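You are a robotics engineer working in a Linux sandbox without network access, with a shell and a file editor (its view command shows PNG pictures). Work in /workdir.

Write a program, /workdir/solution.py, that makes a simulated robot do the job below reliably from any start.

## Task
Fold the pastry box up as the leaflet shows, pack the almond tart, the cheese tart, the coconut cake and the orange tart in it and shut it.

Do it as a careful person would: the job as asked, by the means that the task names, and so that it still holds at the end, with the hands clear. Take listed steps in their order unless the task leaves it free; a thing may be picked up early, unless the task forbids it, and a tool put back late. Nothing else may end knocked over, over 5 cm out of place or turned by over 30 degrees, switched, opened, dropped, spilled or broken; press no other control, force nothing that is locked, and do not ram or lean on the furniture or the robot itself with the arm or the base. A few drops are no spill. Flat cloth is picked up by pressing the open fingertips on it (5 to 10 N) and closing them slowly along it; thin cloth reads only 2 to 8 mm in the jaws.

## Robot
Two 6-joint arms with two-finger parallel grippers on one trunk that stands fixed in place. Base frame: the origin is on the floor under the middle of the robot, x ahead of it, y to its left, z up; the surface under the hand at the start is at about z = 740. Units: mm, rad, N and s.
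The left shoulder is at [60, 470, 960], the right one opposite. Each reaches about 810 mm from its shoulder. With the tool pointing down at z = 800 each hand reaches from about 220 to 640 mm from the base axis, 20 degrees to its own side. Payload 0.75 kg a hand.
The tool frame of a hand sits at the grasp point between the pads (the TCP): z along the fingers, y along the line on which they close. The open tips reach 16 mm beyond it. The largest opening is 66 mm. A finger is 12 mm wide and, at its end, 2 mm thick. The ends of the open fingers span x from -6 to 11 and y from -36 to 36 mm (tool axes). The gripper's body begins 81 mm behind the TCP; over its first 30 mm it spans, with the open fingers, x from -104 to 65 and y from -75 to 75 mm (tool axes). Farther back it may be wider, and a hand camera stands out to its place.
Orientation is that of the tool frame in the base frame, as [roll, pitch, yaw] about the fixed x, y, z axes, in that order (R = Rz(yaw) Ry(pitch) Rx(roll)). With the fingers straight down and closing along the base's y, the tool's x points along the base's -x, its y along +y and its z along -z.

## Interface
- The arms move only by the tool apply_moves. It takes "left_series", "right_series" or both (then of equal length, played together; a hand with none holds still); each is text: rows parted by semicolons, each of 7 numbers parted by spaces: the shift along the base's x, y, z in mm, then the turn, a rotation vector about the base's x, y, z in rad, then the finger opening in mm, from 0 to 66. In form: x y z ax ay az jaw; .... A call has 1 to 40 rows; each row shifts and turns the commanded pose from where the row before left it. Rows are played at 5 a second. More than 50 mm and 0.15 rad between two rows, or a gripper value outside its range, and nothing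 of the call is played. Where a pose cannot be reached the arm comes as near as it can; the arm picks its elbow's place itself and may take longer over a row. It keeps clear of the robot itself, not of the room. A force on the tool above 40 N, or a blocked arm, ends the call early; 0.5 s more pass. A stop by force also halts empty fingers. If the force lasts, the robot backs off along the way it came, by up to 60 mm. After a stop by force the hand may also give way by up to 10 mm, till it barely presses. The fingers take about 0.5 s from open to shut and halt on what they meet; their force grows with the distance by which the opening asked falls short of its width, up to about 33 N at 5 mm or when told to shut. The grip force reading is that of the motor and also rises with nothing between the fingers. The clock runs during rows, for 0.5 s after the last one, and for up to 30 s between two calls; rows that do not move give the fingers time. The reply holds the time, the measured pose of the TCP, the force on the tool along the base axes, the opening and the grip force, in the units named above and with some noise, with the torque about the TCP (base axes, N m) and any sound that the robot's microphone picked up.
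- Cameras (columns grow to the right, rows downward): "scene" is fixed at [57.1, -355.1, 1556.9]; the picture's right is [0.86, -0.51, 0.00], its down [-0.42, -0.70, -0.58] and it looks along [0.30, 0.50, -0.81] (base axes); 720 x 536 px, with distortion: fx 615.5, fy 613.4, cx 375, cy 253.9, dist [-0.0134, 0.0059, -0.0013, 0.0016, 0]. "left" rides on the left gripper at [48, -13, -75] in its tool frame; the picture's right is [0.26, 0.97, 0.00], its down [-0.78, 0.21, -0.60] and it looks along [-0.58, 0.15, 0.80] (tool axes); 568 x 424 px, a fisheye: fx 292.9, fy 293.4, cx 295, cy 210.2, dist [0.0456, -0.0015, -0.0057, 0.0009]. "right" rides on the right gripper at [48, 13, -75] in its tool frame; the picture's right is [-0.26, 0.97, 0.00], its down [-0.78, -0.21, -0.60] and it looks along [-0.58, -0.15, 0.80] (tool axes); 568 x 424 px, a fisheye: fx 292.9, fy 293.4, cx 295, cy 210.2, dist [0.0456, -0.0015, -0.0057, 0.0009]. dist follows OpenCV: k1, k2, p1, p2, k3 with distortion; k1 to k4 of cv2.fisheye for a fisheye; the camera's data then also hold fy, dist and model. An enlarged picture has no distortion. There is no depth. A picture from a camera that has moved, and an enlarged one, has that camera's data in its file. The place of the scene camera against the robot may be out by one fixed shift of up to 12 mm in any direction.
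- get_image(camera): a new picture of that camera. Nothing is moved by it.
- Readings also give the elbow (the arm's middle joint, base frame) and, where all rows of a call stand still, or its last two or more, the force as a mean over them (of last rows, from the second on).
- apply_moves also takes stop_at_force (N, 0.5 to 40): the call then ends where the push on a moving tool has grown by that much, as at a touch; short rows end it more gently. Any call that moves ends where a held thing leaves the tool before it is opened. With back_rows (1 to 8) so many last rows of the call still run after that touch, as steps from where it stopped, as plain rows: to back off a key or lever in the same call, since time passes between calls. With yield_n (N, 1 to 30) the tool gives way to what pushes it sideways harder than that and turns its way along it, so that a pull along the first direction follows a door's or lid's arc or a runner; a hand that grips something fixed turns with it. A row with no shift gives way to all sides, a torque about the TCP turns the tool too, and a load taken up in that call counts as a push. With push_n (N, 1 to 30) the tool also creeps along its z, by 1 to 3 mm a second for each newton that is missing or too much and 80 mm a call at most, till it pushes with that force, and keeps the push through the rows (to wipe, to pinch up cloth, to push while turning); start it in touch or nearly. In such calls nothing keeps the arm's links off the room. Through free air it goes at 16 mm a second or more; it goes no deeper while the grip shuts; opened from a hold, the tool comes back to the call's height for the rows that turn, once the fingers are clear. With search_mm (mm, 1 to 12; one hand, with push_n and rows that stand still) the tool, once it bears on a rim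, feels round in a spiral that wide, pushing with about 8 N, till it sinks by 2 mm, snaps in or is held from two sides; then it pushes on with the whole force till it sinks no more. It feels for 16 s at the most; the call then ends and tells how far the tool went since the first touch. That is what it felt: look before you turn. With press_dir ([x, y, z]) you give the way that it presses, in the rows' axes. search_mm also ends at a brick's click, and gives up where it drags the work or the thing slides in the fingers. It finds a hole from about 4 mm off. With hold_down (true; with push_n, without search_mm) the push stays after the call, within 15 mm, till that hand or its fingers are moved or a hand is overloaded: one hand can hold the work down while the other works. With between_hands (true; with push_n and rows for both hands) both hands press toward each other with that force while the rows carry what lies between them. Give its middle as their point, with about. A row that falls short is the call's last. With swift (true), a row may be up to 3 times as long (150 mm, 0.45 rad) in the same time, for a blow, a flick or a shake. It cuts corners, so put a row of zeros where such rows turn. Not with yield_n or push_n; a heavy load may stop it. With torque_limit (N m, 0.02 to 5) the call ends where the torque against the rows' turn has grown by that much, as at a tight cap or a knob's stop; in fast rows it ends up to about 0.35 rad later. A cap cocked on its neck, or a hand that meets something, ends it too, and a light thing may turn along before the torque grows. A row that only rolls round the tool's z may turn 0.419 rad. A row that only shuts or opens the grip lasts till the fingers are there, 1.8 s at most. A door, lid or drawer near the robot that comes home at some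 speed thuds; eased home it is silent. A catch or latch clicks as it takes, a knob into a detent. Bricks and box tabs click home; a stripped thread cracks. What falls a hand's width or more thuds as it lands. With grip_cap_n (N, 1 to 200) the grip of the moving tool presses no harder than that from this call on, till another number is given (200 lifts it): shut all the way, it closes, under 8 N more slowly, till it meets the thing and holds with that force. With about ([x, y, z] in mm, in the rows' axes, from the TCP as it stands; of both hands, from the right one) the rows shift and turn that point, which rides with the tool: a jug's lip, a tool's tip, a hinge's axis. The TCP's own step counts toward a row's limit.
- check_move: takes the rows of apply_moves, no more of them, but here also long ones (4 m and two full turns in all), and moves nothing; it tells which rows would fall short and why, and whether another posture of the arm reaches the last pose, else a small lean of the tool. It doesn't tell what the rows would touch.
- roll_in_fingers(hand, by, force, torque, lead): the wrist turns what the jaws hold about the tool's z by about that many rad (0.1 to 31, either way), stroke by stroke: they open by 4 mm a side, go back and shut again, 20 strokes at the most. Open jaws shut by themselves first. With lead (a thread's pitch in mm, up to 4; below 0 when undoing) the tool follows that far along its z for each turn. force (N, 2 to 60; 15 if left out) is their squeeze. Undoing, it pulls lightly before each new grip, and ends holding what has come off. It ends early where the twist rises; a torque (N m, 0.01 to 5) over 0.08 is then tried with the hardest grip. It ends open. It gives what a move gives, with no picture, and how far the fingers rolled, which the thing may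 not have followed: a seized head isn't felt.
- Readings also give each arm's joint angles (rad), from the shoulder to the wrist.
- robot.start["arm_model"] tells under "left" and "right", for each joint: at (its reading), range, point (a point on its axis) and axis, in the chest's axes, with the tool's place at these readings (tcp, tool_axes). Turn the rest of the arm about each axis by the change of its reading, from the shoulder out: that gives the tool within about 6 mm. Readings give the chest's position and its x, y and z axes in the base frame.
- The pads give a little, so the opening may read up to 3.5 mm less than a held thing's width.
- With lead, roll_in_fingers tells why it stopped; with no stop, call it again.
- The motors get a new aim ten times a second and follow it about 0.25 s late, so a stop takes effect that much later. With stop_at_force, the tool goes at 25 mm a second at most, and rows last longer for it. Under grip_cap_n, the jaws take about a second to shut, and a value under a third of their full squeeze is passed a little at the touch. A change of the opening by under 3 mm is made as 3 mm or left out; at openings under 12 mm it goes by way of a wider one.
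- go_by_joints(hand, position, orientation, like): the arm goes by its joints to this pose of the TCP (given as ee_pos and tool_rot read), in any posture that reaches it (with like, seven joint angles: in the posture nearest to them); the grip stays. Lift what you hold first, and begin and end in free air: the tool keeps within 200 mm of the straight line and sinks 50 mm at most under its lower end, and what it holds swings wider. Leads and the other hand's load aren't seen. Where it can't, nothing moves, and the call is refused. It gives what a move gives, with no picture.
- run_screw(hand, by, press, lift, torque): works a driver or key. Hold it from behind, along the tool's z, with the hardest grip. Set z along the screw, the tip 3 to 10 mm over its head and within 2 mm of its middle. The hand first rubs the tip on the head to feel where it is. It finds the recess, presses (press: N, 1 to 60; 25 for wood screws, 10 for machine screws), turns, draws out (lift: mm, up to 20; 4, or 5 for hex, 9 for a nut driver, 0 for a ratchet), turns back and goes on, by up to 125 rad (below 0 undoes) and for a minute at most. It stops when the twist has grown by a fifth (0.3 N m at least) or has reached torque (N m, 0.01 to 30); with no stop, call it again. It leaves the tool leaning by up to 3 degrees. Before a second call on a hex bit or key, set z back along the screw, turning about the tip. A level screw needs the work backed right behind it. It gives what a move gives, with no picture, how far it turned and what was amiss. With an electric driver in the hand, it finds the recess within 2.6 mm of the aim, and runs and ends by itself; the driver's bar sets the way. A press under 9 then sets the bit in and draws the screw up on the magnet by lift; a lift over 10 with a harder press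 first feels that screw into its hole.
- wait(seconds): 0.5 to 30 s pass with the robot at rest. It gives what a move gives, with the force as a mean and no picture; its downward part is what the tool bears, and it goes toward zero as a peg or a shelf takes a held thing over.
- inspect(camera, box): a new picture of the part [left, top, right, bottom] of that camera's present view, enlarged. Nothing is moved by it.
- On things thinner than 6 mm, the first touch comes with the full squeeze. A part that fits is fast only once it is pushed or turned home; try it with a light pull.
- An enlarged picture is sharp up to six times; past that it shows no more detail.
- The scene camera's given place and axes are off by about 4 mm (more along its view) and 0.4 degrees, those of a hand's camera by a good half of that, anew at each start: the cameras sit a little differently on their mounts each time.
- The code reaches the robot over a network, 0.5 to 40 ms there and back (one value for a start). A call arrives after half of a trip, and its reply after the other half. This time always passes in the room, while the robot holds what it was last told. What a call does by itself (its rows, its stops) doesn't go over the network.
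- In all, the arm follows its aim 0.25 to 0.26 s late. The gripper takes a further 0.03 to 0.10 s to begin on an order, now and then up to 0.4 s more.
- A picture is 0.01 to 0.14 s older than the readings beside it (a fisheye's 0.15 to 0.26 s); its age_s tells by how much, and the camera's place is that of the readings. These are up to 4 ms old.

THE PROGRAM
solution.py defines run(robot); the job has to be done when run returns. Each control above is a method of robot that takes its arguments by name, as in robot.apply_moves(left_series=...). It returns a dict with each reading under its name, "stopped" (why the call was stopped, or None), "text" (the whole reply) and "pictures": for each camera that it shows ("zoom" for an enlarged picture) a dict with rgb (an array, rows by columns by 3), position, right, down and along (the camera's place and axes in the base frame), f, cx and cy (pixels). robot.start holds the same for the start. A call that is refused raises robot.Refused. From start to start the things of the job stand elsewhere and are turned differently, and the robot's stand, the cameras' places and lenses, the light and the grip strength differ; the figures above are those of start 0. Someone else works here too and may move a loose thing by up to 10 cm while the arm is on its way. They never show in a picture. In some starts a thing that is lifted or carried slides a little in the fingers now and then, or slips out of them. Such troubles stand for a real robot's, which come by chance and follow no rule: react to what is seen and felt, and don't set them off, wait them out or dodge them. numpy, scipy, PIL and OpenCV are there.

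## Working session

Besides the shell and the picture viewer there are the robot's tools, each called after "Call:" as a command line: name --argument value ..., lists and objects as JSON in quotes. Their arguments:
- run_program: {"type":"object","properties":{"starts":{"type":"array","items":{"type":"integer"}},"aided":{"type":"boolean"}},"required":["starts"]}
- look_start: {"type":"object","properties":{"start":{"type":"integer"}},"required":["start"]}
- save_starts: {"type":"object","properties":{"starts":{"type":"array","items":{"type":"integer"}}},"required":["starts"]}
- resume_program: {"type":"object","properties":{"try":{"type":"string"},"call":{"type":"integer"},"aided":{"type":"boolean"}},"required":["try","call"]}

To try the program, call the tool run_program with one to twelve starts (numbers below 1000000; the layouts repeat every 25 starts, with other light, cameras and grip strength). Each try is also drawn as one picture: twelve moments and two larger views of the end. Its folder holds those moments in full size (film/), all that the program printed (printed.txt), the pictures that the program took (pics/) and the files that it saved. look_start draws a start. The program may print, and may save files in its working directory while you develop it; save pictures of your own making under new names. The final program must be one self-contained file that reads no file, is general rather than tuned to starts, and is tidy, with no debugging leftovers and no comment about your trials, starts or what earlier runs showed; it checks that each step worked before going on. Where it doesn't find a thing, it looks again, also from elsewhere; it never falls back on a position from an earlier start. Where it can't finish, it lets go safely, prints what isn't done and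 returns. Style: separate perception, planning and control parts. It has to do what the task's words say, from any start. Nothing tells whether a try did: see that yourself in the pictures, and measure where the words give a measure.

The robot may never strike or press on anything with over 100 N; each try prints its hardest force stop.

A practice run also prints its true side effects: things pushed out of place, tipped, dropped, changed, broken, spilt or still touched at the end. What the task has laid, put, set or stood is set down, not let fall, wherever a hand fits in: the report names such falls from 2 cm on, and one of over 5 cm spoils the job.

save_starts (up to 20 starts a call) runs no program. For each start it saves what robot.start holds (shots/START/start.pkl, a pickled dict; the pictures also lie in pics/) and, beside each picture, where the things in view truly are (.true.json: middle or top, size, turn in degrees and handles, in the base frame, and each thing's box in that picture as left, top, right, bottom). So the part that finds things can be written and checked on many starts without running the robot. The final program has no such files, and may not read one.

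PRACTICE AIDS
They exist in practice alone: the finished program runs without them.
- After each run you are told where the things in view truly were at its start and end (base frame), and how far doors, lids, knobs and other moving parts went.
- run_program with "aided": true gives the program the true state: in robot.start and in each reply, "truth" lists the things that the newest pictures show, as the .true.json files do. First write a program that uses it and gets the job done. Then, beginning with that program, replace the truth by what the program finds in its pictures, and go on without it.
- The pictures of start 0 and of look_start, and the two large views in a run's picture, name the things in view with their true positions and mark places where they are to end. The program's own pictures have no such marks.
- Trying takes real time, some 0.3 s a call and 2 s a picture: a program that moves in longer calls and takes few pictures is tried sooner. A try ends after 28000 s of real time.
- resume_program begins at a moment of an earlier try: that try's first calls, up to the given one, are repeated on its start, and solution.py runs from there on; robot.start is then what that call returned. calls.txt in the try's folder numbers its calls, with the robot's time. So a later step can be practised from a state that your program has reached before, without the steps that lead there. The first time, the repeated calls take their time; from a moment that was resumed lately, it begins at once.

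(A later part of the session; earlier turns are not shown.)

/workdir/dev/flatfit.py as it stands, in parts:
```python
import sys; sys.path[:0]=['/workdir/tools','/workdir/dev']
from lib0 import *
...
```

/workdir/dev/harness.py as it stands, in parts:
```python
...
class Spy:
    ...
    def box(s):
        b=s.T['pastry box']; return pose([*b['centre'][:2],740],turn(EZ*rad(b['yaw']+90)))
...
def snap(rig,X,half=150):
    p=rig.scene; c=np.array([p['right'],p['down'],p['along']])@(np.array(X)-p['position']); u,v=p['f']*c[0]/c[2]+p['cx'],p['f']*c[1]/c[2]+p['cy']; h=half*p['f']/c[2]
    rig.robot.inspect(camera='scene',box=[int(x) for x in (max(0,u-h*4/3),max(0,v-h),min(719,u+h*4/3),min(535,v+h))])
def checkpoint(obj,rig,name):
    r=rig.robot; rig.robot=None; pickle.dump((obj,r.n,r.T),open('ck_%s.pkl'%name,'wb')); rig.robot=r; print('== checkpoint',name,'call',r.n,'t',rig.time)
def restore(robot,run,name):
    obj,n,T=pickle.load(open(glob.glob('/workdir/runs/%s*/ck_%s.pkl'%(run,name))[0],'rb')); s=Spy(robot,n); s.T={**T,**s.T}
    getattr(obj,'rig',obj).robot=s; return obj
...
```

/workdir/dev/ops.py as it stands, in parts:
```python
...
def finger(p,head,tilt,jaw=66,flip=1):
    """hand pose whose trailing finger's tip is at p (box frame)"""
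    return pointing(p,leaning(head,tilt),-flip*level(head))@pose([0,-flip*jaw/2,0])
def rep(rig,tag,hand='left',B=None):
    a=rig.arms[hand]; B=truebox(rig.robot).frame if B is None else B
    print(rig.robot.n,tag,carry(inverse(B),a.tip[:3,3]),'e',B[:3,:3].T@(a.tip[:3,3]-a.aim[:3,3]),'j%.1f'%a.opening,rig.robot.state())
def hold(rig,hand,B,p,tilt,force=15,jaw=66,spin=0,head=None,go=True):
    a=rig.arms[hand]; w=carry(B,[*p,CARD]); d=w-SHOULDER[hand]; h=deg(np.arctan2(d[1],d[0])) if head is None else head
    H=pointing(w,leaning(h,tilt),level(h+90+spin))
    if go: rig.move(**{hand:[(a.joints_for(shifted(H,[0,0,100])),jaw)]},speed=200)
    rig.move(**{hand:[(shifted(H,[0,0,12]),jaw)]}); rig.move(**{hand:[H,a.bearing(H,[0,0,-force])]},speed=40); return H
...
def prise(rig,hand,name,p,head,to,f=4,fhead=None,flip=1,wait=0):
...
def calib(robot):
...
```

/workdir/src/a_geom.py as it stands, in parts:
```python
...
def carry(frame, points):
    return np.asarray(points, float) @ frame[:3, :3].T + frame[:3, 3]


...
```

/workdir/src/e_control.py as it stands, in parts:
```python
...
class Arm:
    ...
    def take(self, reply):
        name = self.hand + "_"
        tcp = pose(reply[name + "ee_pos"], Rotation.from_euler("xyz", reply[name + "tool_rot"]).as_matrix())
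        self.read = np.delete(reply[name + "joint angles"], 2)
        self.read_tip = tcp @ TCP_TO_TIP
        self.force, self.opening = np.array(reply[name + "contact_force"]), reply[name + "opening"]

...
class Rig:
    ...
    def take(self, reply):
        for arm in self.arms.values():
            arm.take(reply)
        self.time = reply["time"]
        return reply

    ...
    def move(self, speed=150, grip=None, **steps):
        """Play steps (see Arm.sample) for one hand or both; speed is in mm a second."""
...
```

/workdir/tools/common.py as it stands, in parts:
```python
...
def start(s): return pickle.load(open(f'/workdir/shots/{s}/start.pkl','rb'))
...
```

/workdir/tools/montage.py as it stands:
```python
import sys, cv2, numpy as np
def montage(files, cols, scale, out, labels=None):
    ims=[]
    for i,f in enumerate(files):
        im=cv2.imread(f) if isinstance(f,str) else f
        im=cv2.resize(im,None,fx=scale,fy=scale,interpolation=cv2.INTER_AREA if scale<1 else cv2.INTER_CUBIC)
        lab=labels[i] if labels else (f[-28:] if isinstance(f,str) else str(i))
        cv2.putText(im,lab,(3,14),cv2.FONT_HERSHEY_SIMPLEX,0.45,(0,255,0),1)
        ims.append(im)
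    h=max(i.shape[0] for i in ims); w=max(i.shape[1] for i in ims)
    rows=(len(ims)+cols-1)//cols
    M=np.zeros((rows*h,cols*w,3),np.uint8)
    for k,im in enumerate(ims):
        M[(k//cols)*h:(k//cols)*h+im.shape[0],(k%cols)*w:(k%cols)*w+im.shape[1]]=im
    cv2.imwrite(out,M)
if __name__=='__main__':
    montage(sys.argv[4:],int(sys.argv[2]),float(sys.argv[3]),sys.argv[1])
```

```bash
cd /workdir; cat src/c1_views.py src/c2_find_box.py; cat dev/clear.py; cat tools/last.sh; cat tools/common.py
```

```text
# ---------------------------------------------------------------------------
# Perception: pictures and the edges in them
# ---------------------------------------------------------------------------

EDGE_WAYS = 12


def nudge(values):
    return pose(values[:3], turn(values[3:]))


class View:
    """One picture: its lens, its place as read and as it truly is (frame), and its edges."""

    def __init__(self, picture, camera, joints=None):
        self.camera, self.joints = camera, joints
        self.read = pose(picture["position"], np.column_stack([picture[k] for k in ("right", "down", "along")]))
        self.frame = self.read
        self.focal = vec(picture["f"], picture.get("fy") or picture["f"])
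        self.centre = vec(picture["cx"], picture["cy"])
        self.fisheye, self.bend = picture.get("model") == "fisheye", picture.get("dist")
        self.rgb = cv2.GaussianBlur(np.asarray(picture["rgb"], np.float32), (0, 0), 0.7)
        light = self.rgb.mean(2)
        warmth = (self.rgb[..., 0] - self.rgb[..., 2]) / (light + 40)
        self.shade = np.dstack([np.log(light + 25), 1.5 * cv2.GaussianBlur(warmth, (0, 0), 0.8)])
        dark = (light < 0.36 * min(np.percentile(light, 75), 190)).astype(np.uint8)
        self.blind = cv2.dilate(cv2.erode(dark, np.ones((7, 7))), np.ones((15, 15)))
        self.blind[:4] = self.blind[-4:] = self.blind[:, :4] = self.blind[:, -4:] = 1
        self.maps = {}

    def project(self, points):
        x, y, z = np.moveaxis(carry(inverse(self.frame), points), -1, 0)
        if self.fisheye:
            out = np.hypot(x, y) + 1e-9
            angle = np.minimum(np.arctan2(out, z), 1.5)
            scale = angle * np.polyval([*self.bend[::-1], 1], angle * angle) / out
            x, y = x * scale, y * scale
        else:
            x, y = x / np.maximum(z, 1), y / np.maximum(z, 1)
            if self.bend is not None:
                k1, k2, p1, p2, k3 = self.bend
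                rr = np.minimum(x * x + y * y, 2)
                scale = 1 + rr * (k1 + rr * (k2 + rr * k3)) + 2 * p1 * y + 2 * p2 * x
                x, y = x * scale + p2 * rr, y * scale + p1 * rr
        return np.stack([x, y], -1) * self.focal + self.centre

    def cells(self, pixels):
        height, width = self.blind.shape
        return (np.clip(pixels[..., 1] + 0.5, 0, height - 1).astype(int),
                np.clip(pixels[..., 0] + 0.5, 0, width - 1).astype(int))

    def scale(self, point):
        """Pixels for each millimetre at a point."""
        return self.focal[0] / np.linalg.norm(point - self.frame[:3, 3], axis=-1)

    def edge_map(self, spread):
        """For each direction of an edge, how surely one runs within `spread` pixels of each pixel."""
        spread = int(round(spread))
        if spread not in self.maps:
            du, dv = (cv2.Scharr(self.shade, -1, *way) / 32 for way in ((1, 0), (0, 1)))
            total = (du * du + dv * dv).sum(2) + 1e-9
            strength = total / (total + 0.015 ** 2)
            disc = cv2.getStructuringElement(cv2.MORPH_ELLIPSE, (2 * spread + 1,) * 2)
            layers = []
            for way in np.arange(EDGE_WAYS) * np.pi / EDGE_WAYS:
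                across = ((dv * np.float32(np.cos(way)) - du * np.float32(np.sin(way))) ** 2).sum(2) / total
                layer = cv2.dilate(cv2.GaussianBlur(strength * across ** 8, (0, 0), 1), disc)
                layers.append(cv2.GaussianBlur(layer, (0, 0), 0.3 + 0.6 * spread))
            self.maps[spread] = np.array(layers) - np.mean(layers, 0)
        return self.maps[spread]

    def support(self, points, tangents, spread):
        """How surely the picture shows an edge at each of these points, and whether it shows the point at all."""
        pixels = self.project(points)
        du, dv = np.moveaxis(self.project(points + tangents) - pixels, -1, 0)
        way = np.rint(np.arctan2(dv, du) / np.pi * EDGE_WAYS).astype(int) % EDGE_WAYS
        rows, columns = self.cells(pixels)
        shown = self.blind[rows, columns] == 0
        return self.edge_map(spread)[way, rows, columns] * shown, shown


class Edges:
    """Points along the edges of the panels, in the flat blank."""

    def __init__(self, panel, crease, points, tangents):
        self.panel, self.crease, self.points, self.tangents = panel, crease, points, tangents

    def part(self, keep):
        return Edges(self.panel[keep], self.crease[keep], self.points[keep], self.tangents[keep])

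    def placed(self, box):
        frames = box.stacked_frames()[self.panel]
        return (np.einsum("nij,nj->ni", frames[:, :3, :3], self.points) + frames[:, :3, 3],
                np.einsum("nij,nj->ni", frames[:, :3, :3], self.tangents))


def make_edges(step=4.0):
    rows = []
    for index, (name, panel) in enumerate(PANELS.items()):
        joined = [other for other in NAMES[1:] if name in (other, PANELS[other].parent)]
        for a, b in zip(panel.outline, np.roll(panel.outline, -1, 0)):
            length, tangent = np.linalg.norm(b - a), vec(*unit(b - a), 0)
            crease = [NAMES.index(other) for other in joined if abs(tangent @ PANELS[other].axis) > 0.999
                      and abs(np.cross(tangent, vec(*a, 0) - PANELS[other].pivot)[2]) < 0.1]
            for along in np.linspace(2.5, length - 2.5, int((length - 4) / step) + 1) if length > 8 else ():
                rows.append((index, crease[0] if crease else 0, vec(*a, CARD / 2) + tangent * along, tangent))
    edges = Edges(*map(np.array, zip(*rows)))
    x, y, _ = np.abs(edges.points.T)
    return edges.part((y < SIDE_EDGE - 1) | (np.abs(x - TAB_X) > 16))


EDGES = make_edges()


def edges_in_sight(view, box, panels=NAMES):
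    """The edges of these panels that no other panel hides from a view."""
    bent = np.abs([box.angles[name] for name in NAMES]) > 30
    edges = EDGES.part(((EDGES.crease == 0) | bent[EDGES.crease]) & np.isin(NAMES, panels)[EDGES.panel])
    backs = np.linalg.inv(box.stacked_frames())
    eyes = (backs @ view.frame[:, 3])[:, :3]
    sight = unit(eyes[edges.panel] - edges.points)
    rim_shows = (np.cross(edges.tangents, EZ) * sight).sum(1) > 0
    edges.points[:, 2] += np.sign(sight[:, 2]) * np.where(rim_shows & (edges.crease == 0), 0.25, 0.5) * CARD
    points = edges.placed(box)[0]
    rays = view.frame[:3, 3] - points
    clear = np.abs((edges.tangents * sight).sum(1)) < 0.95
    for height in (TABLE + 40, STAND_TOP):
        clear &= points[:, 0] + rays[:, 0] * np.maximum(height - points[:, 2], 0) / np.maximum(rays[:, 2], 1) > STAND_X + 8
    for index, (back, eye) in enumerate(zip(backs, eyes)):
        local = carry(back, points)
        depth = local[:, 2] - CARD / 2
        share = depth / (local[:, 2] - eye[2] + 1e-9)
        hit = local + share[:, None] * (eye - local)
        clear &= (edges.panel == index) | (share < 1e-4) | (share > 1) | (PANELS[NAMES[index]].outside(hit) > 0.5)
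    return edges.part(clear)


class Match:
    """The box's edges, each paired with the strongest edge of a picture within reach (in pixels) across it."""

    def __init__(self, view, box, reach, panels=NAMES):
        edges = edges_in_sight(view, box, panels)
        edges = edges.part(view.blind[view.cells(view.project(edges.placed(box)[0]))] == 0)
        points, tangents = edges.placed(box)
        pixels = view.project(points)
        along = unit(view.project(points + tangents) - pixels + 1e-9)
        across = along[:, ::-1] * (1, -1)
        step = max(0.2, reach / 25)
        offsets = np.arange(-reach - 3, reach + 3, step)
        line = pixels[:, None] + across[:, None] * offsets[:, None]
        strength = np.zeros(line.shape[:2])
        if len(line):
            profile = np.mean([cv2.remap(view.shade, np.float32(line + k * along[:, None]), None, cv2.INTER_LINEAR,
                                         borderMode=cv2.BORDER_REPLICATE) for k in (-1.5, 0, 1.5)], 0)
            slope = ndimage.gaussian_filter1d(profile, max(0.6 / step, 1), axis=1, order=1) / step
            strength = np.linalg.norm(slope, axis=2) * (view.blind[view.cells(line)] == 0)
        peak = (strength >= np.roll(strength, 1, 1)) & (strength > np.roll(strength, -1, 1)) & (strength > 0.01)
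        merit = peak * np.minimum(strength, 0.08) * np.maximum(0, 1 - 0.6 * (offsets / reach) ** 2)
        merit[:, np.abs(offsets) > reach] = 0
        found = merit.max(1) > 0
        self.view, self.expected, self.edges, self.across = view, edges.panel, edges.part(found), across[found]
        self.pixels = line[np.arange(len(line)), merit.argmax(1)][found]

    def misses(self, box):
        return ((self.view.project(self.edges.placed(box)[0]) - self.pixels) * self.across).sum(1)


def solve(misses, start, prior, spread, tolerance, rounds=4):
    """The values that make the misses small, outliers aside, and lie near the prior, by the measure of spread."""
    values = np.array(start, float)
    for _ in range(rounds):
        now = misses(values) / tolerance
        slopes = np.array([misses(values + step) / tolerance - now for step in np.diag(spread) * 1e-4]) / 1e-4
        weighted = slopes / (1 + now * now) ** 1.5
        normal = weighted @ slopes.T + 4 * np.eye(len(values))
        values -= spread * np.linalg.solve(normal, weighted @ now + 4 * (values - prior) / spread)
    return values
# ---------------------------------------------------------------------------
# Perception: the box, and the calibration that its flat blank gives
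# ---------------------------------------------------------------------------

def likely_places(views, box, shift, swing, count=4, step=7.0):
    """The places within a shift (mm) and a swing (degrees) of the box's where the pictures most look like it."""
    shifts = np.arange(-shift, shift + 1, step)
    grid = np.stack(np.meshgrid(shifts, shifts, [0], indexing="ij"), -1)
    swings = np.arange(-swing, swing + 1, 2.5)
    scores = np.zeros((len(swings), len(shifts), len(shifts)))
    middle = box.frame[:3, 3]
    for view in views:
        points, tangents = edges_in_sight(view, box).placed(box)
        some = slice(None, None, 1 + len(points) // 110)
        for score, angle in zip(scores, swings):
            motion = hinge(middle, EZ, angle)
            score += view.support(carry(motion, points[some]) + grid, tangents[some] @ motion[:3, :3].T,
                                  0.6 * step * view.scale(middle))[0].mean(2)
    peaks = np.argwhere(scores == ndimage.maximum_filter(scores, 5))
    peaks = peaks[np.argsort(-scores[tuple(peaks.T)])[:count]]
    return [box.at(box.x + shifts[i], box.y + shifts[j], box.heading + swings[k]) for k, i, j in peaks]


def fit_view(view, box, shift, swing):
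    """Place a view by the flat blank alone. Tells whether it shows the blank."""
    given, middle = view.frame, pose(box.frame[:3, 3])
    spread, best = vec(30, 30, 20, 0.07, 0.07, 0.1), (0, given)
    for place in likely_places([view], box, shift, swing, step=10.0):
        start, values = box.frame @ inverse(place.frame) @ given, np.zeros(6)

        def misses(values):
            view.frame = middle @ nudge(values) @ inverse(middle) @ start
            return match.misses(box)

        view.frame = start
        for reach in (16, 12, 8, 5, 3, 2.5):
            match = Match(view, box, reach)
            values = solve(misses, values, 0, spread, reach / 4, rounds=3)
            hits = np.sum(np.abs(misses(values)) < 1)
        if hits > max(best[0], 110, 0.5 * len(match.expected)):
            best = hits, view.frame
        if hits > max(200, 0.65 * len(match.expected)):
            break
    hits, view.frame = best
    return hits > 0


def fit_mount(views):
    """How far a hand's camera sits from its given place, by the outline of the open fingertips in its pictures."""
    points, tangents = [], []
    for s in (-1, 1):
        for depth in np.arange(2, 24, 1.5):
            points += [(6.5 + 0.22 * depth, s * (35.1 + 0.39 * depth), -0.4 - depth),
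                       (-3.1 - 0.21 * depth, s * 33, -0.4 - depth), (0.26 * depth - 1.6, s * 33, -0.4)]
            tangents += [(-0.22 * s, -0.39, s), (-0.21 * s, 0, -s), (-s, 0, 0)]
    points, tangents = np.array(points), np.array(tangents)
    light = np.percentile([view.rgb.mean(2) for view in views], 70, axis=0).astype(np.float32)
    given = np.mean([inverse(forward(view.camera, view.joints)) @ view.read for view in views], 0)
    view, shift = copy.copy(views[0]), np.zeros(3)

    def pixels(shift, points=points):
        view.frame = given @ pose(shift)
        return view.project(points)

    for reach in (22, 16, 10, 6, 4, 3):
        across = unit(pixels(shift, points + 0.1 * tangents) - pixels(shift))[:, ::-1] * (1, -1)
        line = pixels(shift)[:, None] + across[:, None] * np.arange(-reach, reach, 0.1)[:, None]
        profile = cv2.remap(light, np.float32(line), None, cv2.INTER_LINEAR)
        found = line[np.arange(len(line)), ndimage.gaussian_filter1d(profile, 6, axis=1, order=1).argmin(1)]
        shift = solve(lambda shift: ((pixels(shift) - found) * across).sum(1), shift, 0, np.full(3, 3.0), reach / 3)
    return shift


class Calibration:
    """How the joints differ from their motors' readings, and the cameras from their given places."""

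    SPREAD = np.concatenate([rad([1.2, 1.2, 1.2, 3, 1.2, 3])] * 2 + [vec(0.4, 0.4, 0.4, *rad([0.25] * 3))] * 2
                            + [vec(7, 7, 9, *rad([0.4] * 3))])

    def __init__(self, values):
        rows = np.reshape(values, (5, 6))
        self.offsets = dict(zip(HANDS, rows))
        self.mounts = dict(zip((*HANDS, "scene"), rows[2:]))

    def place(self, view):
        view.frame = view.read @ nudge(self.mounts[view.camera])
        if view.joints is not None:
            true = forward(view.camera, view.joints + self.offsets[view.camera])
            view.frame = true @ inverse(forward(view.camera, view.joints)) @ view.frame
        return view


def calibrate(views, box):
    """The calibration and the blank's place that agree with views placed by the blank, and how well each agrees."""
    seen = [inverse(view.frame) @ box.frame for view in views]
    corners = vec((0, 150, 0), (0, -150, 0), (200, 0, 0), (-100, 0, 0))
    mounts = [(*fit_mount([view for view in views if view.camera == hand]), 0, 0, 0) for hand in HANDS]

    def apply(values):
        calibration = Calibration(values[4:])
        for view in views:
            calibration.place(view)
        return box.at(*values[:3])

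    def corner_misses(values):
        goal = carry(apply(values).frame, corners)
        return np.ravel([carry(view.frame @ local, corners) - goal for view, local in zip(views, seen)])

    def edge_misses(values):
        blank, bloom = apply(values), values[3]
        return np.concatenate([match.misses(blank) for match in matches]) + bloom

    values = prior = np.concatenate([(box.x, box.y, box.heading), np.zeros(13), *mounts, np.zeros(6)])
    spread = np.concatenate([(50, 50, 20, 0.3), Calibration.SPREAD])
    for tolerance in (20, 8, 3):
        values = solve(corner_misses, values, prior, spread * tolerance, tolerance)
    for reach in (5, 3, 2.5):
        matches = [Match(view, apply(values), reach) for view in views]
        values = solve(edge_misses, values, prior, spread / 2, 1.0, rounds=3)
    blank = apply(values)
    agreement = [np.sum(np.abs(match.misses(blank)) < 1.2) / max(len(match.expected), 1) for match in matches]
    return Calibration(values[4:]), blank, np.array(agreement)
"""offline clearance checks"""
from harness import *
def block(lo,hi,step=12):
    g=np.stack(np.meshgrid(*[np.linspace(a,b,max(2,int(abs(b-a)/step)+1)) for a,b in zip(lo,hi)],indexing='ij'),-1)
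    m=np.ones(g.shape[:3],bool); m[1:-1,1:-1,1:-1]=False; return g[m]
def parts(hand,jaw):
    s=-13 if hand=='left' else 13
    P={'rail':block((-20,-75,-97),(20,75,-72)),'d405':block((-104,-21,-130),(-45,21,-81)),'cube':block((36,s-12,-88),(61,s+12,-62)),'body':block((-35,-35,-220),(35,35,-97))}
    for k,sg in(('fa',1),('fb',-1)):
        P[k]=np.array([[2.5+u*(5+.36*d),sg*(jaw/2+v*(1.5+.31*d)),16-d] for d in range(0,67,6) for u in(-1,-.5,0,.5,1) for v in(0,1)])
    return {k:v-[2.5,0,16] for k,v in P.items()}
def poly_dist(outline,p):
    a=outline; b=np.roll(a,-1,0); d=b-a; t=np.clip(((p[:,None,:2]-a)*d).sum(-1)/(d*d).sum(-1),0,1)
    e=np.linalg.norm(p[:,None,:2]-a-t[...,None]*d,axis=-1).min(1)
    ins=np.array([cv2.pointPolygonTest(a.astype(np.float32),(float(x),float(y)),False)>0 for x,y in p[:,:2]])
    return np.hypot(np.where(ins,0,e),np.maximum(abs(p[:,2]-CARD/2)-CARD/2,0))
def clearance(hand,tip,jaw,box=None,skip=(),limit=12,stand=190):
    out=[]; fr=box.panel_frames() if box else {}
    for k,p in parts(hand,jaw).items():
        w=carry(tip,p)
        if k[0]!='f': out.append((w[:,2].min()-TABLE,k+'/table'))
        out.append((np.maximum(w[:,0]-stand,w[:,2]-835).min(),k+'/stand'))
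        for n,f in fr.items():
            if k[0]=='f' and n in skip: continue
            out.append((poly_dist(PANELS[n].outline,carry(inverse(f),w)).min(),k+'/'+n))
    return ' '.join('%s %.0f'%(n,d) for d,n in sorted(out) if d<limit)
def check(hand,items,skip=(),limit=12):
    q=None
    for tag,tip,jaw,box in items:
        try: q=backward(hand,tip,q); s=str(deg(q).round().astype(int))+(' LIMIT' if np.any(q<JOINT_LOW+.1) or np.any(q>JOINT_HIGH-.05) else '')
        except Unreachable: s='unreachable'
        print(tag,s,clearance(hand,tip,jaw,box,skip,limit))
#!/bin/bash
# usage: last.sh [glob] [cols] [scale]  -> prints log of the newest run, montage to /tmp/m1.png
R=${RUN:-$(ls -d /workdir/runs/* | tail -1)}; echo $R; cut -c1-230 $R/printed.txt | grep -v '^ *$'
F=$(ls $R/pics/*${1:-zoom}*.png 2>/dev/null | grep -v /000_); [ -n "$F" ] && python3 /workdir/tools/montage.py /tmp/m1.png ${2:-3} ${3:-0.6} $F; true
import json,pickle,glob,numpy as np,cv2
def truth(s):
    T={}
    for c in ['scene','left','right']:
        for t in json.load(open(f'/workdir/shots/{s}/pics/000_{c}.true.json'))['things']: T[t['name']]=t
    return T
def start(s): return pickle.load(open(f'/workdir/shots/{s}/start.pkl','rb'))
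def loadpic(f):
    p=json.load(open(f.replace('.png','.json'))); p['rgb']=cv2.imread(f)[:,:,::-1].copy(); return p
def project(p,X):
    X=np.asarray(X,float); R=np.array([p['right'],p['down'],p['along']],float)
    c=(X-np.array(p['position'],float))@R.T
    x,y,z=c[...,0],c[...,1],c[...,2]
    m=p.get('model')
    if m=='fisheye':
        r=np.hypot(x,y)+1e-9; th=np.arctan2(r,z); k=p['dist']; t2=th*th
        d=th*(1+t2*(k[0]+t2*(k[1]+t2*(k[2]+t2*k[3])))); a,b=x/r*d,y/r*d
    else:
        a,b=x/z,y/z
        if m=='radial':
            k1,k2,p1,p2,k3=p['dist']; r2=a*a+b*b; g=1+r2*(k1+r2*(k2+r2*k3))
            a,b=a*g+2*p1*a*b+p2*(r2+2*a*a),b*g+p1*(r2+2*b*b)+2*p2*a*b
    return np.stack([p['f']*a+p['cx'],p.get('fy',p['f'])*b+p['cy']],-1)
def ortho(p,c,ang,xr,yr,res,z):
    xs=np.arange(xr[1],xr[0],-res); ys=np.arange(yr[1],yr[0],-res)
    X,Y=np.meshgrid(xs,ys,indexing='ij'); ca,sa=np.cos(ang),np.sin(ang)
    P=np.stack([c[0]+ca*X-sa*Y,c[1]+sa*X+ca*Y,np.full(X.shape,float(z))],-1)
    uv=project(p,P).astype(np.float32)
    return cv2.remap(p['rgb'],uv[...,0],uv[...,1],cv2.INTER_CUBIC)
```

View /workdir/start0/pics/000_scene.png

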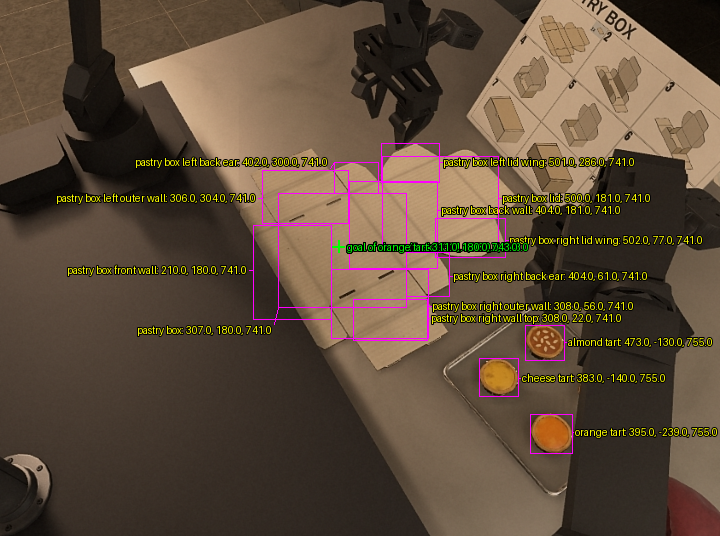

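Call:
run_program --starts '[2]' --aided true

```text
start 2: the program ran to its end; ended at 147 s after 68 calls; force stops 0; side effects: pastry box right side is still touched; pastry box right roll is still touched; picture: runs/034_start2/film.png
truly, at the start (base frame, mm): pastry box middle [382.0, 119.0, 741.0], turned -63.0 degrees; almond tart middle [345.0, -190.0, 755.0], turned 0.0 degrees; pastry box inside top [386.0, 121.0, 743.0], turned -63.0 degrees; cheese tart middle [345.0, -280.0, 755.0], turned 40.0 degrees; coconut cake middle [445.0, -190.0, 755.0], turned 80.0 degrees; orange tart middle [445.0, -280.0, 755.0], turned 120.0 degrees; small baking tray middle [395.0, -235.0, 745.0], turned -90.0 degrees; pastry box front wall middle [296.0, 76.0, 741.0], turned to 0.0 degrees (shut 90.0, open 0.0); pastry box left front ear middle [243.0, 184.0, 741.0], turned to -0.0 degrees (shut 90.0, open 0.0); pastry box right front ear middle [350.0, -31.0, 741.0], turned to -0.0 degrees (shut 90.0, open 0.0); pastry box right inner wall middle [468.0, -52.0, 741.0], turned to 0.0 degrees (shut 90.0, open 0.0); pastry box left outer wall middle [327.0, 230.0, 741.0], turned to 0.0 degrees (shut 90.0, open 0.0); pastry box right wall top middle [453.0, -22.0, 741.0], turned to 0.0 degrees (shut 90.0, open 0.0); pastry box right outer wall middle [438.0, 8.0, 741.0], turned to 0.0 degrees (shut 90.0, open 0.0); pastry box left wall top middle [311.0, 260.0, 741.0], turned to 0.0 degrees (shut 90.0, open 0.0); red staff t-shirt middle [438.0, -487.0, 784.0], its own corners (two of the hem, then the upper outer ends) [[429.0, -393.0, 744.0], [457.0, -497.0, 742.0], [308.0, -406.0, 752.0], [497.0, -417.0, 741.0]], the middle of its top edge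 [405.0, -598.0, 745.0], 12% lying open
truly, at the end (base frame, mm): pastry box middle [382.0, 119.0, 742.0], turned -64.0 degrees; almond tart middle [345.0, -190.0, 755.0], turned 0.0 degrees; pastry box inside top [385.0, 120.0, 743.0], turned -64.0 degrees; cheese tart middle [345.0, -280.0, 755.0], turned 40.0 degrees; coconut cake middle [445.0, -190.0, 755.0], turned 80.0 degrees; orange tart middle [445.0, -280.0, 755.0], turned 120.0 degrees; pastry box right outer wall middle [437.0, 8.0, 741.0], turned to -0.0 degrees (shut 90.0, open 0.0); pastry box right wall top middle [452.0, -23.0, 741.0], turned to -0.2 degrees (shut 90.0, open 0.0); pastry box left back ear middle [414.0, 268.0, 745.0], turned to 7.1 degrees (shut 90.0, open 0.0); pastry box right inner wall middle [467.0, -52.0, 741.0], turned to 0.2 degrees (shut 90.0, open 0.0); pastry box right front ear middle [350.0, -31.0, 742.0], turned to 0.0 degrees (shut 90.0, open 0.0); pastry box right back ear middle [521.0, 54.0, 742.0], turned to 0.0 degrees (shut 90.0, open 0.0); pastry box left wall top middle [311.0, 260.0, 742.0], turned to -0.0 degrees (shut 90.0, open 0.0); pastry box left outer wall middle [327.0, 230.0, 742.0], turned to -0.0 degrees (shut 90.0, open 0.0); pastry box left lid wing middle [509.0, 299.0, 742.0], turned to 0.0 degrees (shut 90.0, open 0.0); pastry box left inner wall middle [297.0, 290.0, 742.0], turned to -0.0 degrees (shut 90.0, open 0.0)
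truly, parts that move: pastry box front wall turns from 90 (shut) to 0 (open) degrees: 0 at the start, 0 to 0 on the way, 0 at the end; pastry box left front ear turns from 90 (shut) to 0 (open) degrees: -0 at the start, -0 to -0 on the way, -0 at the end; pastry box right front ear turns from 90 (shut) to 0 (open) degrees: -0 at the start, -0 to -0 on the way, 0 at the end; pastry box right inner wall turns from 90 (shut) to 0 (open) degrees: 0 at the start, 0 to 0.2 on the way, 0.2 at the end; pastry box left outer wall turns from 90 (shut) to 0 (open) degrees: 0 at the start, 0 to 0 on the way, -0 at the end; pastry box right wall top turns from 90 (shut) to 0 (open) degrees: 0 at the start, -0.2 to 0 on the way, -0.2 at the end; pastry box right outer wall turns from 90 (shut) to 0 (open) degrees: 0 at the start, 0 to 0 on the way, -0 at the end; pastry box left wall top turns from 90 (shut) to 0 (open) degrees: 0 at the start, 0 to 0 on the way, -0 at the end
```

```bash
cd /workdir; tools/last.sh
```

```text
/workdir/runs/034_start2
box [386.24 122.68  26.98] true [382.13 119.02  26.63] typ [0.87 0.94 0.92 0.91 0.92 0.94 0.91 0.88 0.83 0.87 0.93 0.85 0.86 0.89 0.91] 1.7719647884368896
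left [-0.07  0.8  -0.79 -0.72  0.44  0.41] [ 0.55  0.53 -2.63] [-0.22 -0.   -0.03]
right [-0.21 -0.35 -0.23  3.24 -2.43 -1.34] [ 0.46 -1.36  3.35] [-0.24  0.3   0.17]
scene [ 1.72  2.88 13.3 ] [-0.16 -0.2  -0.2 ]
== checkpoint cal call 47 t 89.4
150 700 right hand would fall short: row 2 (row 2: the arm would meet the robot's body; short by 138.0 mm and 0.0 rad; no clear posture reaches the last pose from here)
190 700 right hand would fall short: row 2 (row 2: the arm would meet the robot's body; short by 107.0 mm and 0.0 rad; no clear posture reaches the last pose from here; it does with the tool turned by [0.0, 0
205 700 right hand would fall short: row 2 (row 2: the arm would meet the robot's body; short by 52.0 mm and 0.0 rad; no clear posture reaches the last pose from here; it does with the tool turned by [0.0, 0.
220 700 right hand would fall short: row 2 (row 2: the arm would meet the robot's body; short by 52.0 mm and 0.0 rad; no clear posture reaches the last pose from here; it does with the tool turned by [0.0, 0.
235 700 right hand would fall short: row 2 (row 2: the arm would meet the robot's body; short by 43.0 mm and 0.0 rad; no clear posture reaches the last pose from here; it does with the tool turned by [-0.192,
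250 700 every row is in reach
265 700 every row is in reach
57 hold [   0.8 -126.5    7.3] e [27.3 10.2 43.5] j66.0 box [382, 119, 742] 27 t0 
61 prise [85.5 83.  62.6] e [0.7 0.6 0.4] j66.0 box [382, 119, 741] 26 t0 LB=7.1
62 held [86.  80.9 66.6] e [ 1.2 -1.5  4.5] j66.0 box [382, 119, 742] 26 t0 LB=7.1
64 free [ 92.7 140.9  61.3] e [ 0.7  0.9 -0.5] j66.0 box [382, 119, 742] 26 t0 LB=7.1
66 held [92.5 61.5 32.8] e [ 0.5 -0.5 -0.2] j0.0 box [382, 119, 742] 26 t0 LB=7.1
68 free [ 91.9 136.4  29.8] e [-0.1  1.4 -0.2] j0.0 box [382, 119, 742] 26 t0 LB=7.1
```

View /workdir/runs/034_start2/film.png

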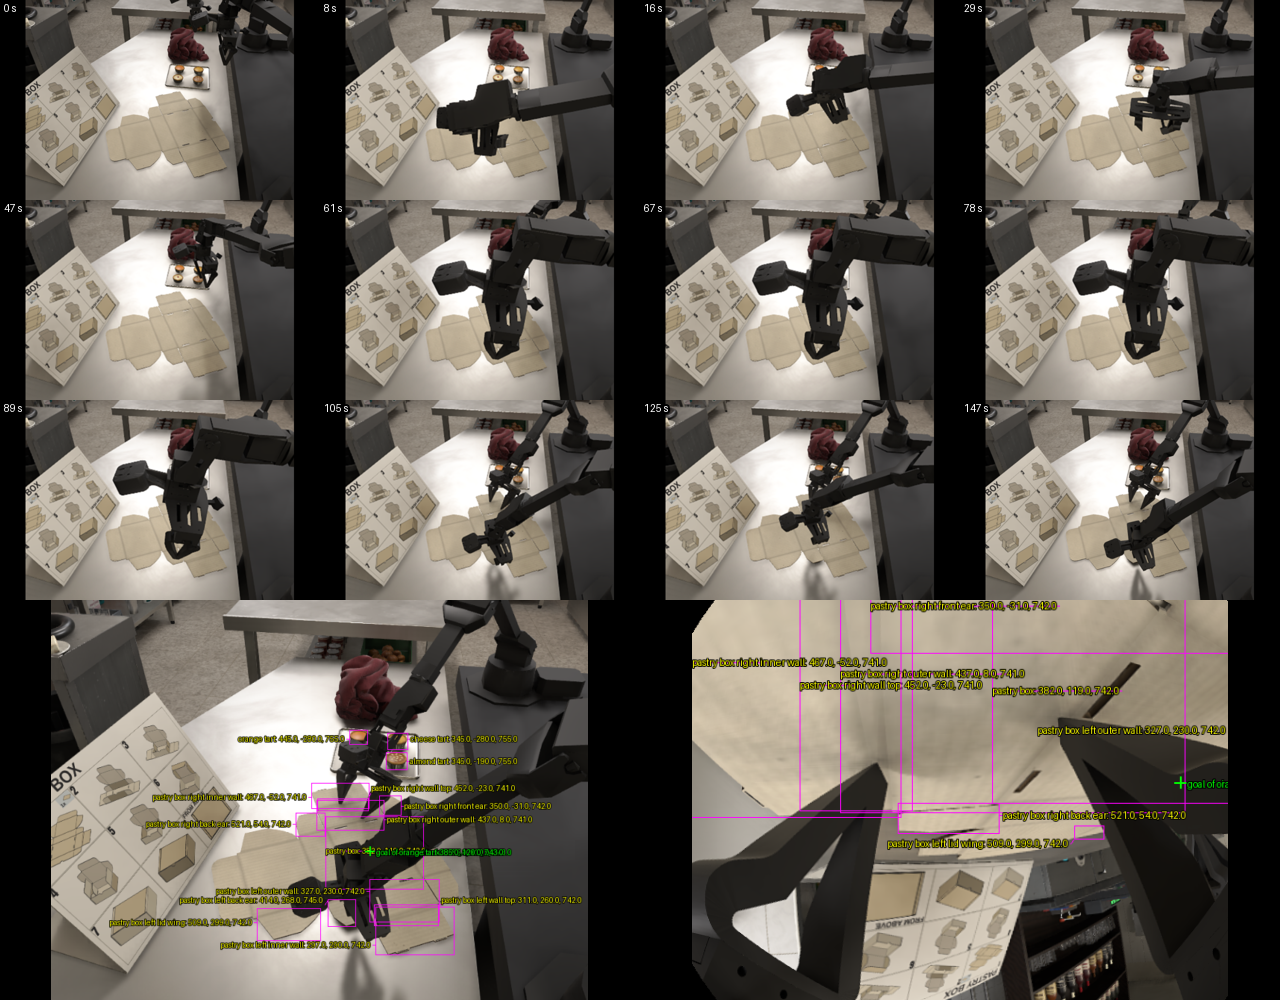

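```bash
cd /workdir
cat > solution.py <<'E'
import sys; sys.path.insert(0,'/workdir/dev')
from ops import *
import ops
@guarded
def run(robot):
    rig=calib(robot) if robot.start['time']<1 else restore(robot,'034','cal')
    L,R=rig.arms['left'],rig.arms['right']; B=rig.box.frame
    checkpoint(rig,rig,'cal')
    ops.truebox=lambda s: rig.box
    H=hold(rig,'right',B,(0,-125 if rig.box.y<250 else -190),35,18); rep(rig,'hold','right')
    prise(rig,'left','left back ear',(92,EAR_EDGE),-90,45,f=8)
    snap(rig,carry(B,[90,120,20]),60); rep(rig,'free')
    f=lambda y,z,t=45,j=66: (B@finger([92,y,z],-90,t,j),j)
    rig.move(left=[f(175,25),f(165,2),f(146,2),f(138,14),f(122,32)],speed=80); rep(rig,'spatula')
    rig.move(left=[f(150,25),f(165,25,20,0),f(135,12,20,0),f(120,24,20,0),f(90,38,20,0),f(62,33,20,0)],speed=80); rep(rig,'pushed')
    rig.take(rig.robot.wait(seconds=15)); rig.robot.get_image(camera='left'); rep(rig,'held')
    rig.move(left=[f(90,38,20,0),f(150,50,20,0)],speed=60); snap(rig,carry(B,[90,120,20]),60); rep(rig,'free')
E
```

```text
(no output)
```

Call:
resume_program --try "034_start2" --call 47 --aided true

```text
start 2: the program ran to its end; ended at 135 s after 15 calls; force stops 0; side effects: pastry box right side is still touched; pastry box right roll is still touched; picture: runs/035_start2/film.png
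truly, at the start (base frame, mm): pastry box middle [382.0, 119.0, 741.0], turned -63.0 degrees; almond tart middle [345.0, -190.0, 755.0], turned 0.0 degrees; pastry box inside top [386.0, 121.0, 743.0], turned -63.0 degrees; cheese tart middle [345.0, -280.0, 755.0], turned 40.0 degrees; coconut cake middle [445.0, -190.0, 755.0], turned 80.0 degrees; orange tart middle [445.0, -280.0, 755.0], turned 120.0 degrees; small baking tray middle [395.0, -235.0, 745.0], turned -90.0 degrees; pastry box front wall middle [296.0, 76.0, 741.0], turned to 0.0 degrees (shut 90.0, open 0.0); pastry box left front ear middle [243.0, 184.0, 741.0], turned to -0.0 degrees (shut 90.0, open 0.0); pastry box right front ear middle [350.0, -31.0, 741.0], turned to -0.0 degrees (shut 90.0, open 0.0); pastry box right inner wall middle [468.0, -52.0, 741.0], turned to 0.0 degrees (shut 90.0, open 0.0); pastry box left outer wall middle [327.0, 230.0, 741.0], turned to 0.0 degrees (shut 90.0, open 0.0); pastry box right wall top middle [453.0, -22.0, 741.0], turned to 0.0 degrees (shut 90.0, open 0.0); pastry box right outer wall middle [438.0, 8.0, 741.0], turned to 0.0 degrees (shut 90.0, open 0.0); pastry box left wall top middle [311.0, 260.0, 741.0], turned to 0.0 degrees (shut 90.0, open 0.0); red staff t-shirt middle [438.0, -487.0, 784.0], its own corners (two of the hem, then the upper outer ends) [[429.0, -393.0, 744.0], [457.0, -497.0, 742.0], [308.0, -406.0, 752.0], [497.0, -417.0, 741.0]], the middle of its top edge [405.0, -598.0, 745.0], 12% lying open
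truly, at the end (base frame, mm): pastry box middle [395.0, 117.0, 741.0], turned -68.0 degrees; almond tart middle [345.0, -190.0, 755.0], turned 0.0 degrees; pastry box inside top [398.0, 118.0, 743.0], turned -68.0 degrees; cheese tart middle [345.0, -280.0, 755.0], turned 40.0 degrees; orange tart middle [445.0, -280.0, 755.0], turned 120.0 degrees; pastry box right outer wall middle [442.0, 2.0, 741.0], turned to -0.0 degrees (shut 90.0, open 0.0); pastry box right wall top middle [455.0, -29.0, 741.0], turned to -0.2 degrees (shut 90.0, open 0.0); pastry box right inner wall middle [467.0, -60.0, 741.0], turned to 0.3 degrees (shut 90.0, open 0.0); pastry box left back ear middle [444.0, 247.0, 769.0], turned to 66.8 degrees (shut 90.0, open 0.0); pastry box right front ear middle [352.0, -31.0, 742.0], turned to 0.1 degrees (shut 90.0, open 0.0); pastry box left wall top middle [334.0, 263.0, 742.0], turned to -0.0 degrees (shut 90.0, open 0.0); pastry box left inner wall middle [322.0, 293.0, 742.0], turned to -0.0 degrees (shut 90.0, open 0.0); pastry box right back ear middle [529.0, 42.0, 742.0], turned to 0.1 degrees (shut 90.0, open 0.0); pastry box left outer wall middle [347.0, 231.0, 742.0], turned to 0.0 degrees (shut 90.0, open 0.0); pastry box left lid wing middle [534.0, 288.0, 742.0], turned to 0.0 degrees (shut 90.0, open 0.0); pastry box front wall middle [305.0, 80.0, 742.0], turned to 0.0 degrees (shut 90.0, open 0.0)
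truly, parts that move: pastry box front wall turns from 90 (shut) to 0 (open) degrees: 0 at the start, 0 to 0 on the way, 0 at the end; pastry box left front ear turns from 90 (shut) to 0 (open) degrees: -0 at the start, -0 to -0 on the way, -0 at the end; pastry box right front ear turns from 90 (shut) to 0 (open) degrees: -0 at the start, -0 to 0.1 on the way, 0.1 at the end; pastry box right inner wall turns from 90 (shut) to 0 (open) degrees: 0 at the start, 0 to 0.3 on the way, 0.3 at the end; pastry box left outer wall turns from 90 (shut) to 0 (open) degrees: 0 at the start, 0 to 0 on the way, 0 at the end; pastry box right wall top turns from 90 (shut) to 0 (open) degrees: 0 at the start, -0.3 to 0 on the way, -0.2 at the end; pastry box right outer wall turns from 90 (shut) to 0 (open) degrees: 0 at the start, 0 to 0 on the way, -0 at the end; pastry box left wall top turns from 90 (shut) to 0 (open) degrees: 0 at the start, 0 to 0 on the way, -0 at the end
```

```bash
cd /workdir; tools/last.sh
```

```text
/workdir/runs/035_start2
== checkpoint cal call 47 t 89.4
50 hold [   1.  -126.7    7.1] e [27.5 10.  43.3] j66.0 box [382, 119, 741] 27 t0 
54 prise [91.4 83.9 63.7] e [13.   5.1  5. ] j66.0 box [382, 117, 741] 26 t0 LB=61.3
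56 free [ 91.  141.4  61. ] e [-1.   1.4 -0.9] j66.0 box [382, 117, 742] 26 t0 LB=26.9
57 spatula [93.4 99.1 54.8] e [ 1.4  0.5 -0.5] j66.0 box [382, 117, 742] 26 t0 LB=43.4
58 pushed [92.5 64.7 32.9] e [ 0.5  2.7 -0.1] j0.0 box [395, 117, 742] 22 t0 LB=111.7
60 held [93.3 63.1 32.9] e [ 1.3  1.1 -0.1] j0.0 box [395, 117, 741] 22 t0 LB=113.9
62 free [ 91.2 150.1  49.3] e [-0.8  0.1 -0.7] j0.0 box [395, 117, 741] 22 t0 LB=66.8
```

```bash
cd /workdir
cat > solution.py <<'E'
import sys; sys.path.insert(0,'/workdir/dev')
from ops import *
import ops
@guarded
def run(robot):
    rig=calib(robot) if robot.start['time']<1 else restore(robot,'034','cal')
    L,R=rig.arms['left'],rig.arms['right']; B=rig.box.frame
    checkpoint(rig,rig,'cal')
    ops.truebox=lambda s: rig.box
    H=hold(rig,'right',B,(0,-125 if rig.box.y<250 else -190),35,18); rep(rig,'hold','right')
    prise(rig,'left','left back ear',(92,EAR_EDGE),-90,45,f=8)
    snap(rig,carry(B,[90,120,20]),60); rep(rig,'free')
    f=lambda y,z,t=45,j=66: (B@finger([92,y,z],-90,t,j),j)
    rig.move(left=[f(175,25),f(165,3),f(144,3),f(128,14),f(112,30,35),f(90,38,25),f(62,33,20)],speed=80); rep(rig,'pushed')
    rig.take(rig.robot.wait(seconds=15)); rig.robot.get_image(camera='left'); rep(rig,'held')
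    rig.move(left=[f(90,38,20),f(120,45,20),f(125,90,20)],speed=60); snap(rig,carry(B,[90,120,20]),60); rep(rig,'free')
E
```

```text
(no output)
```

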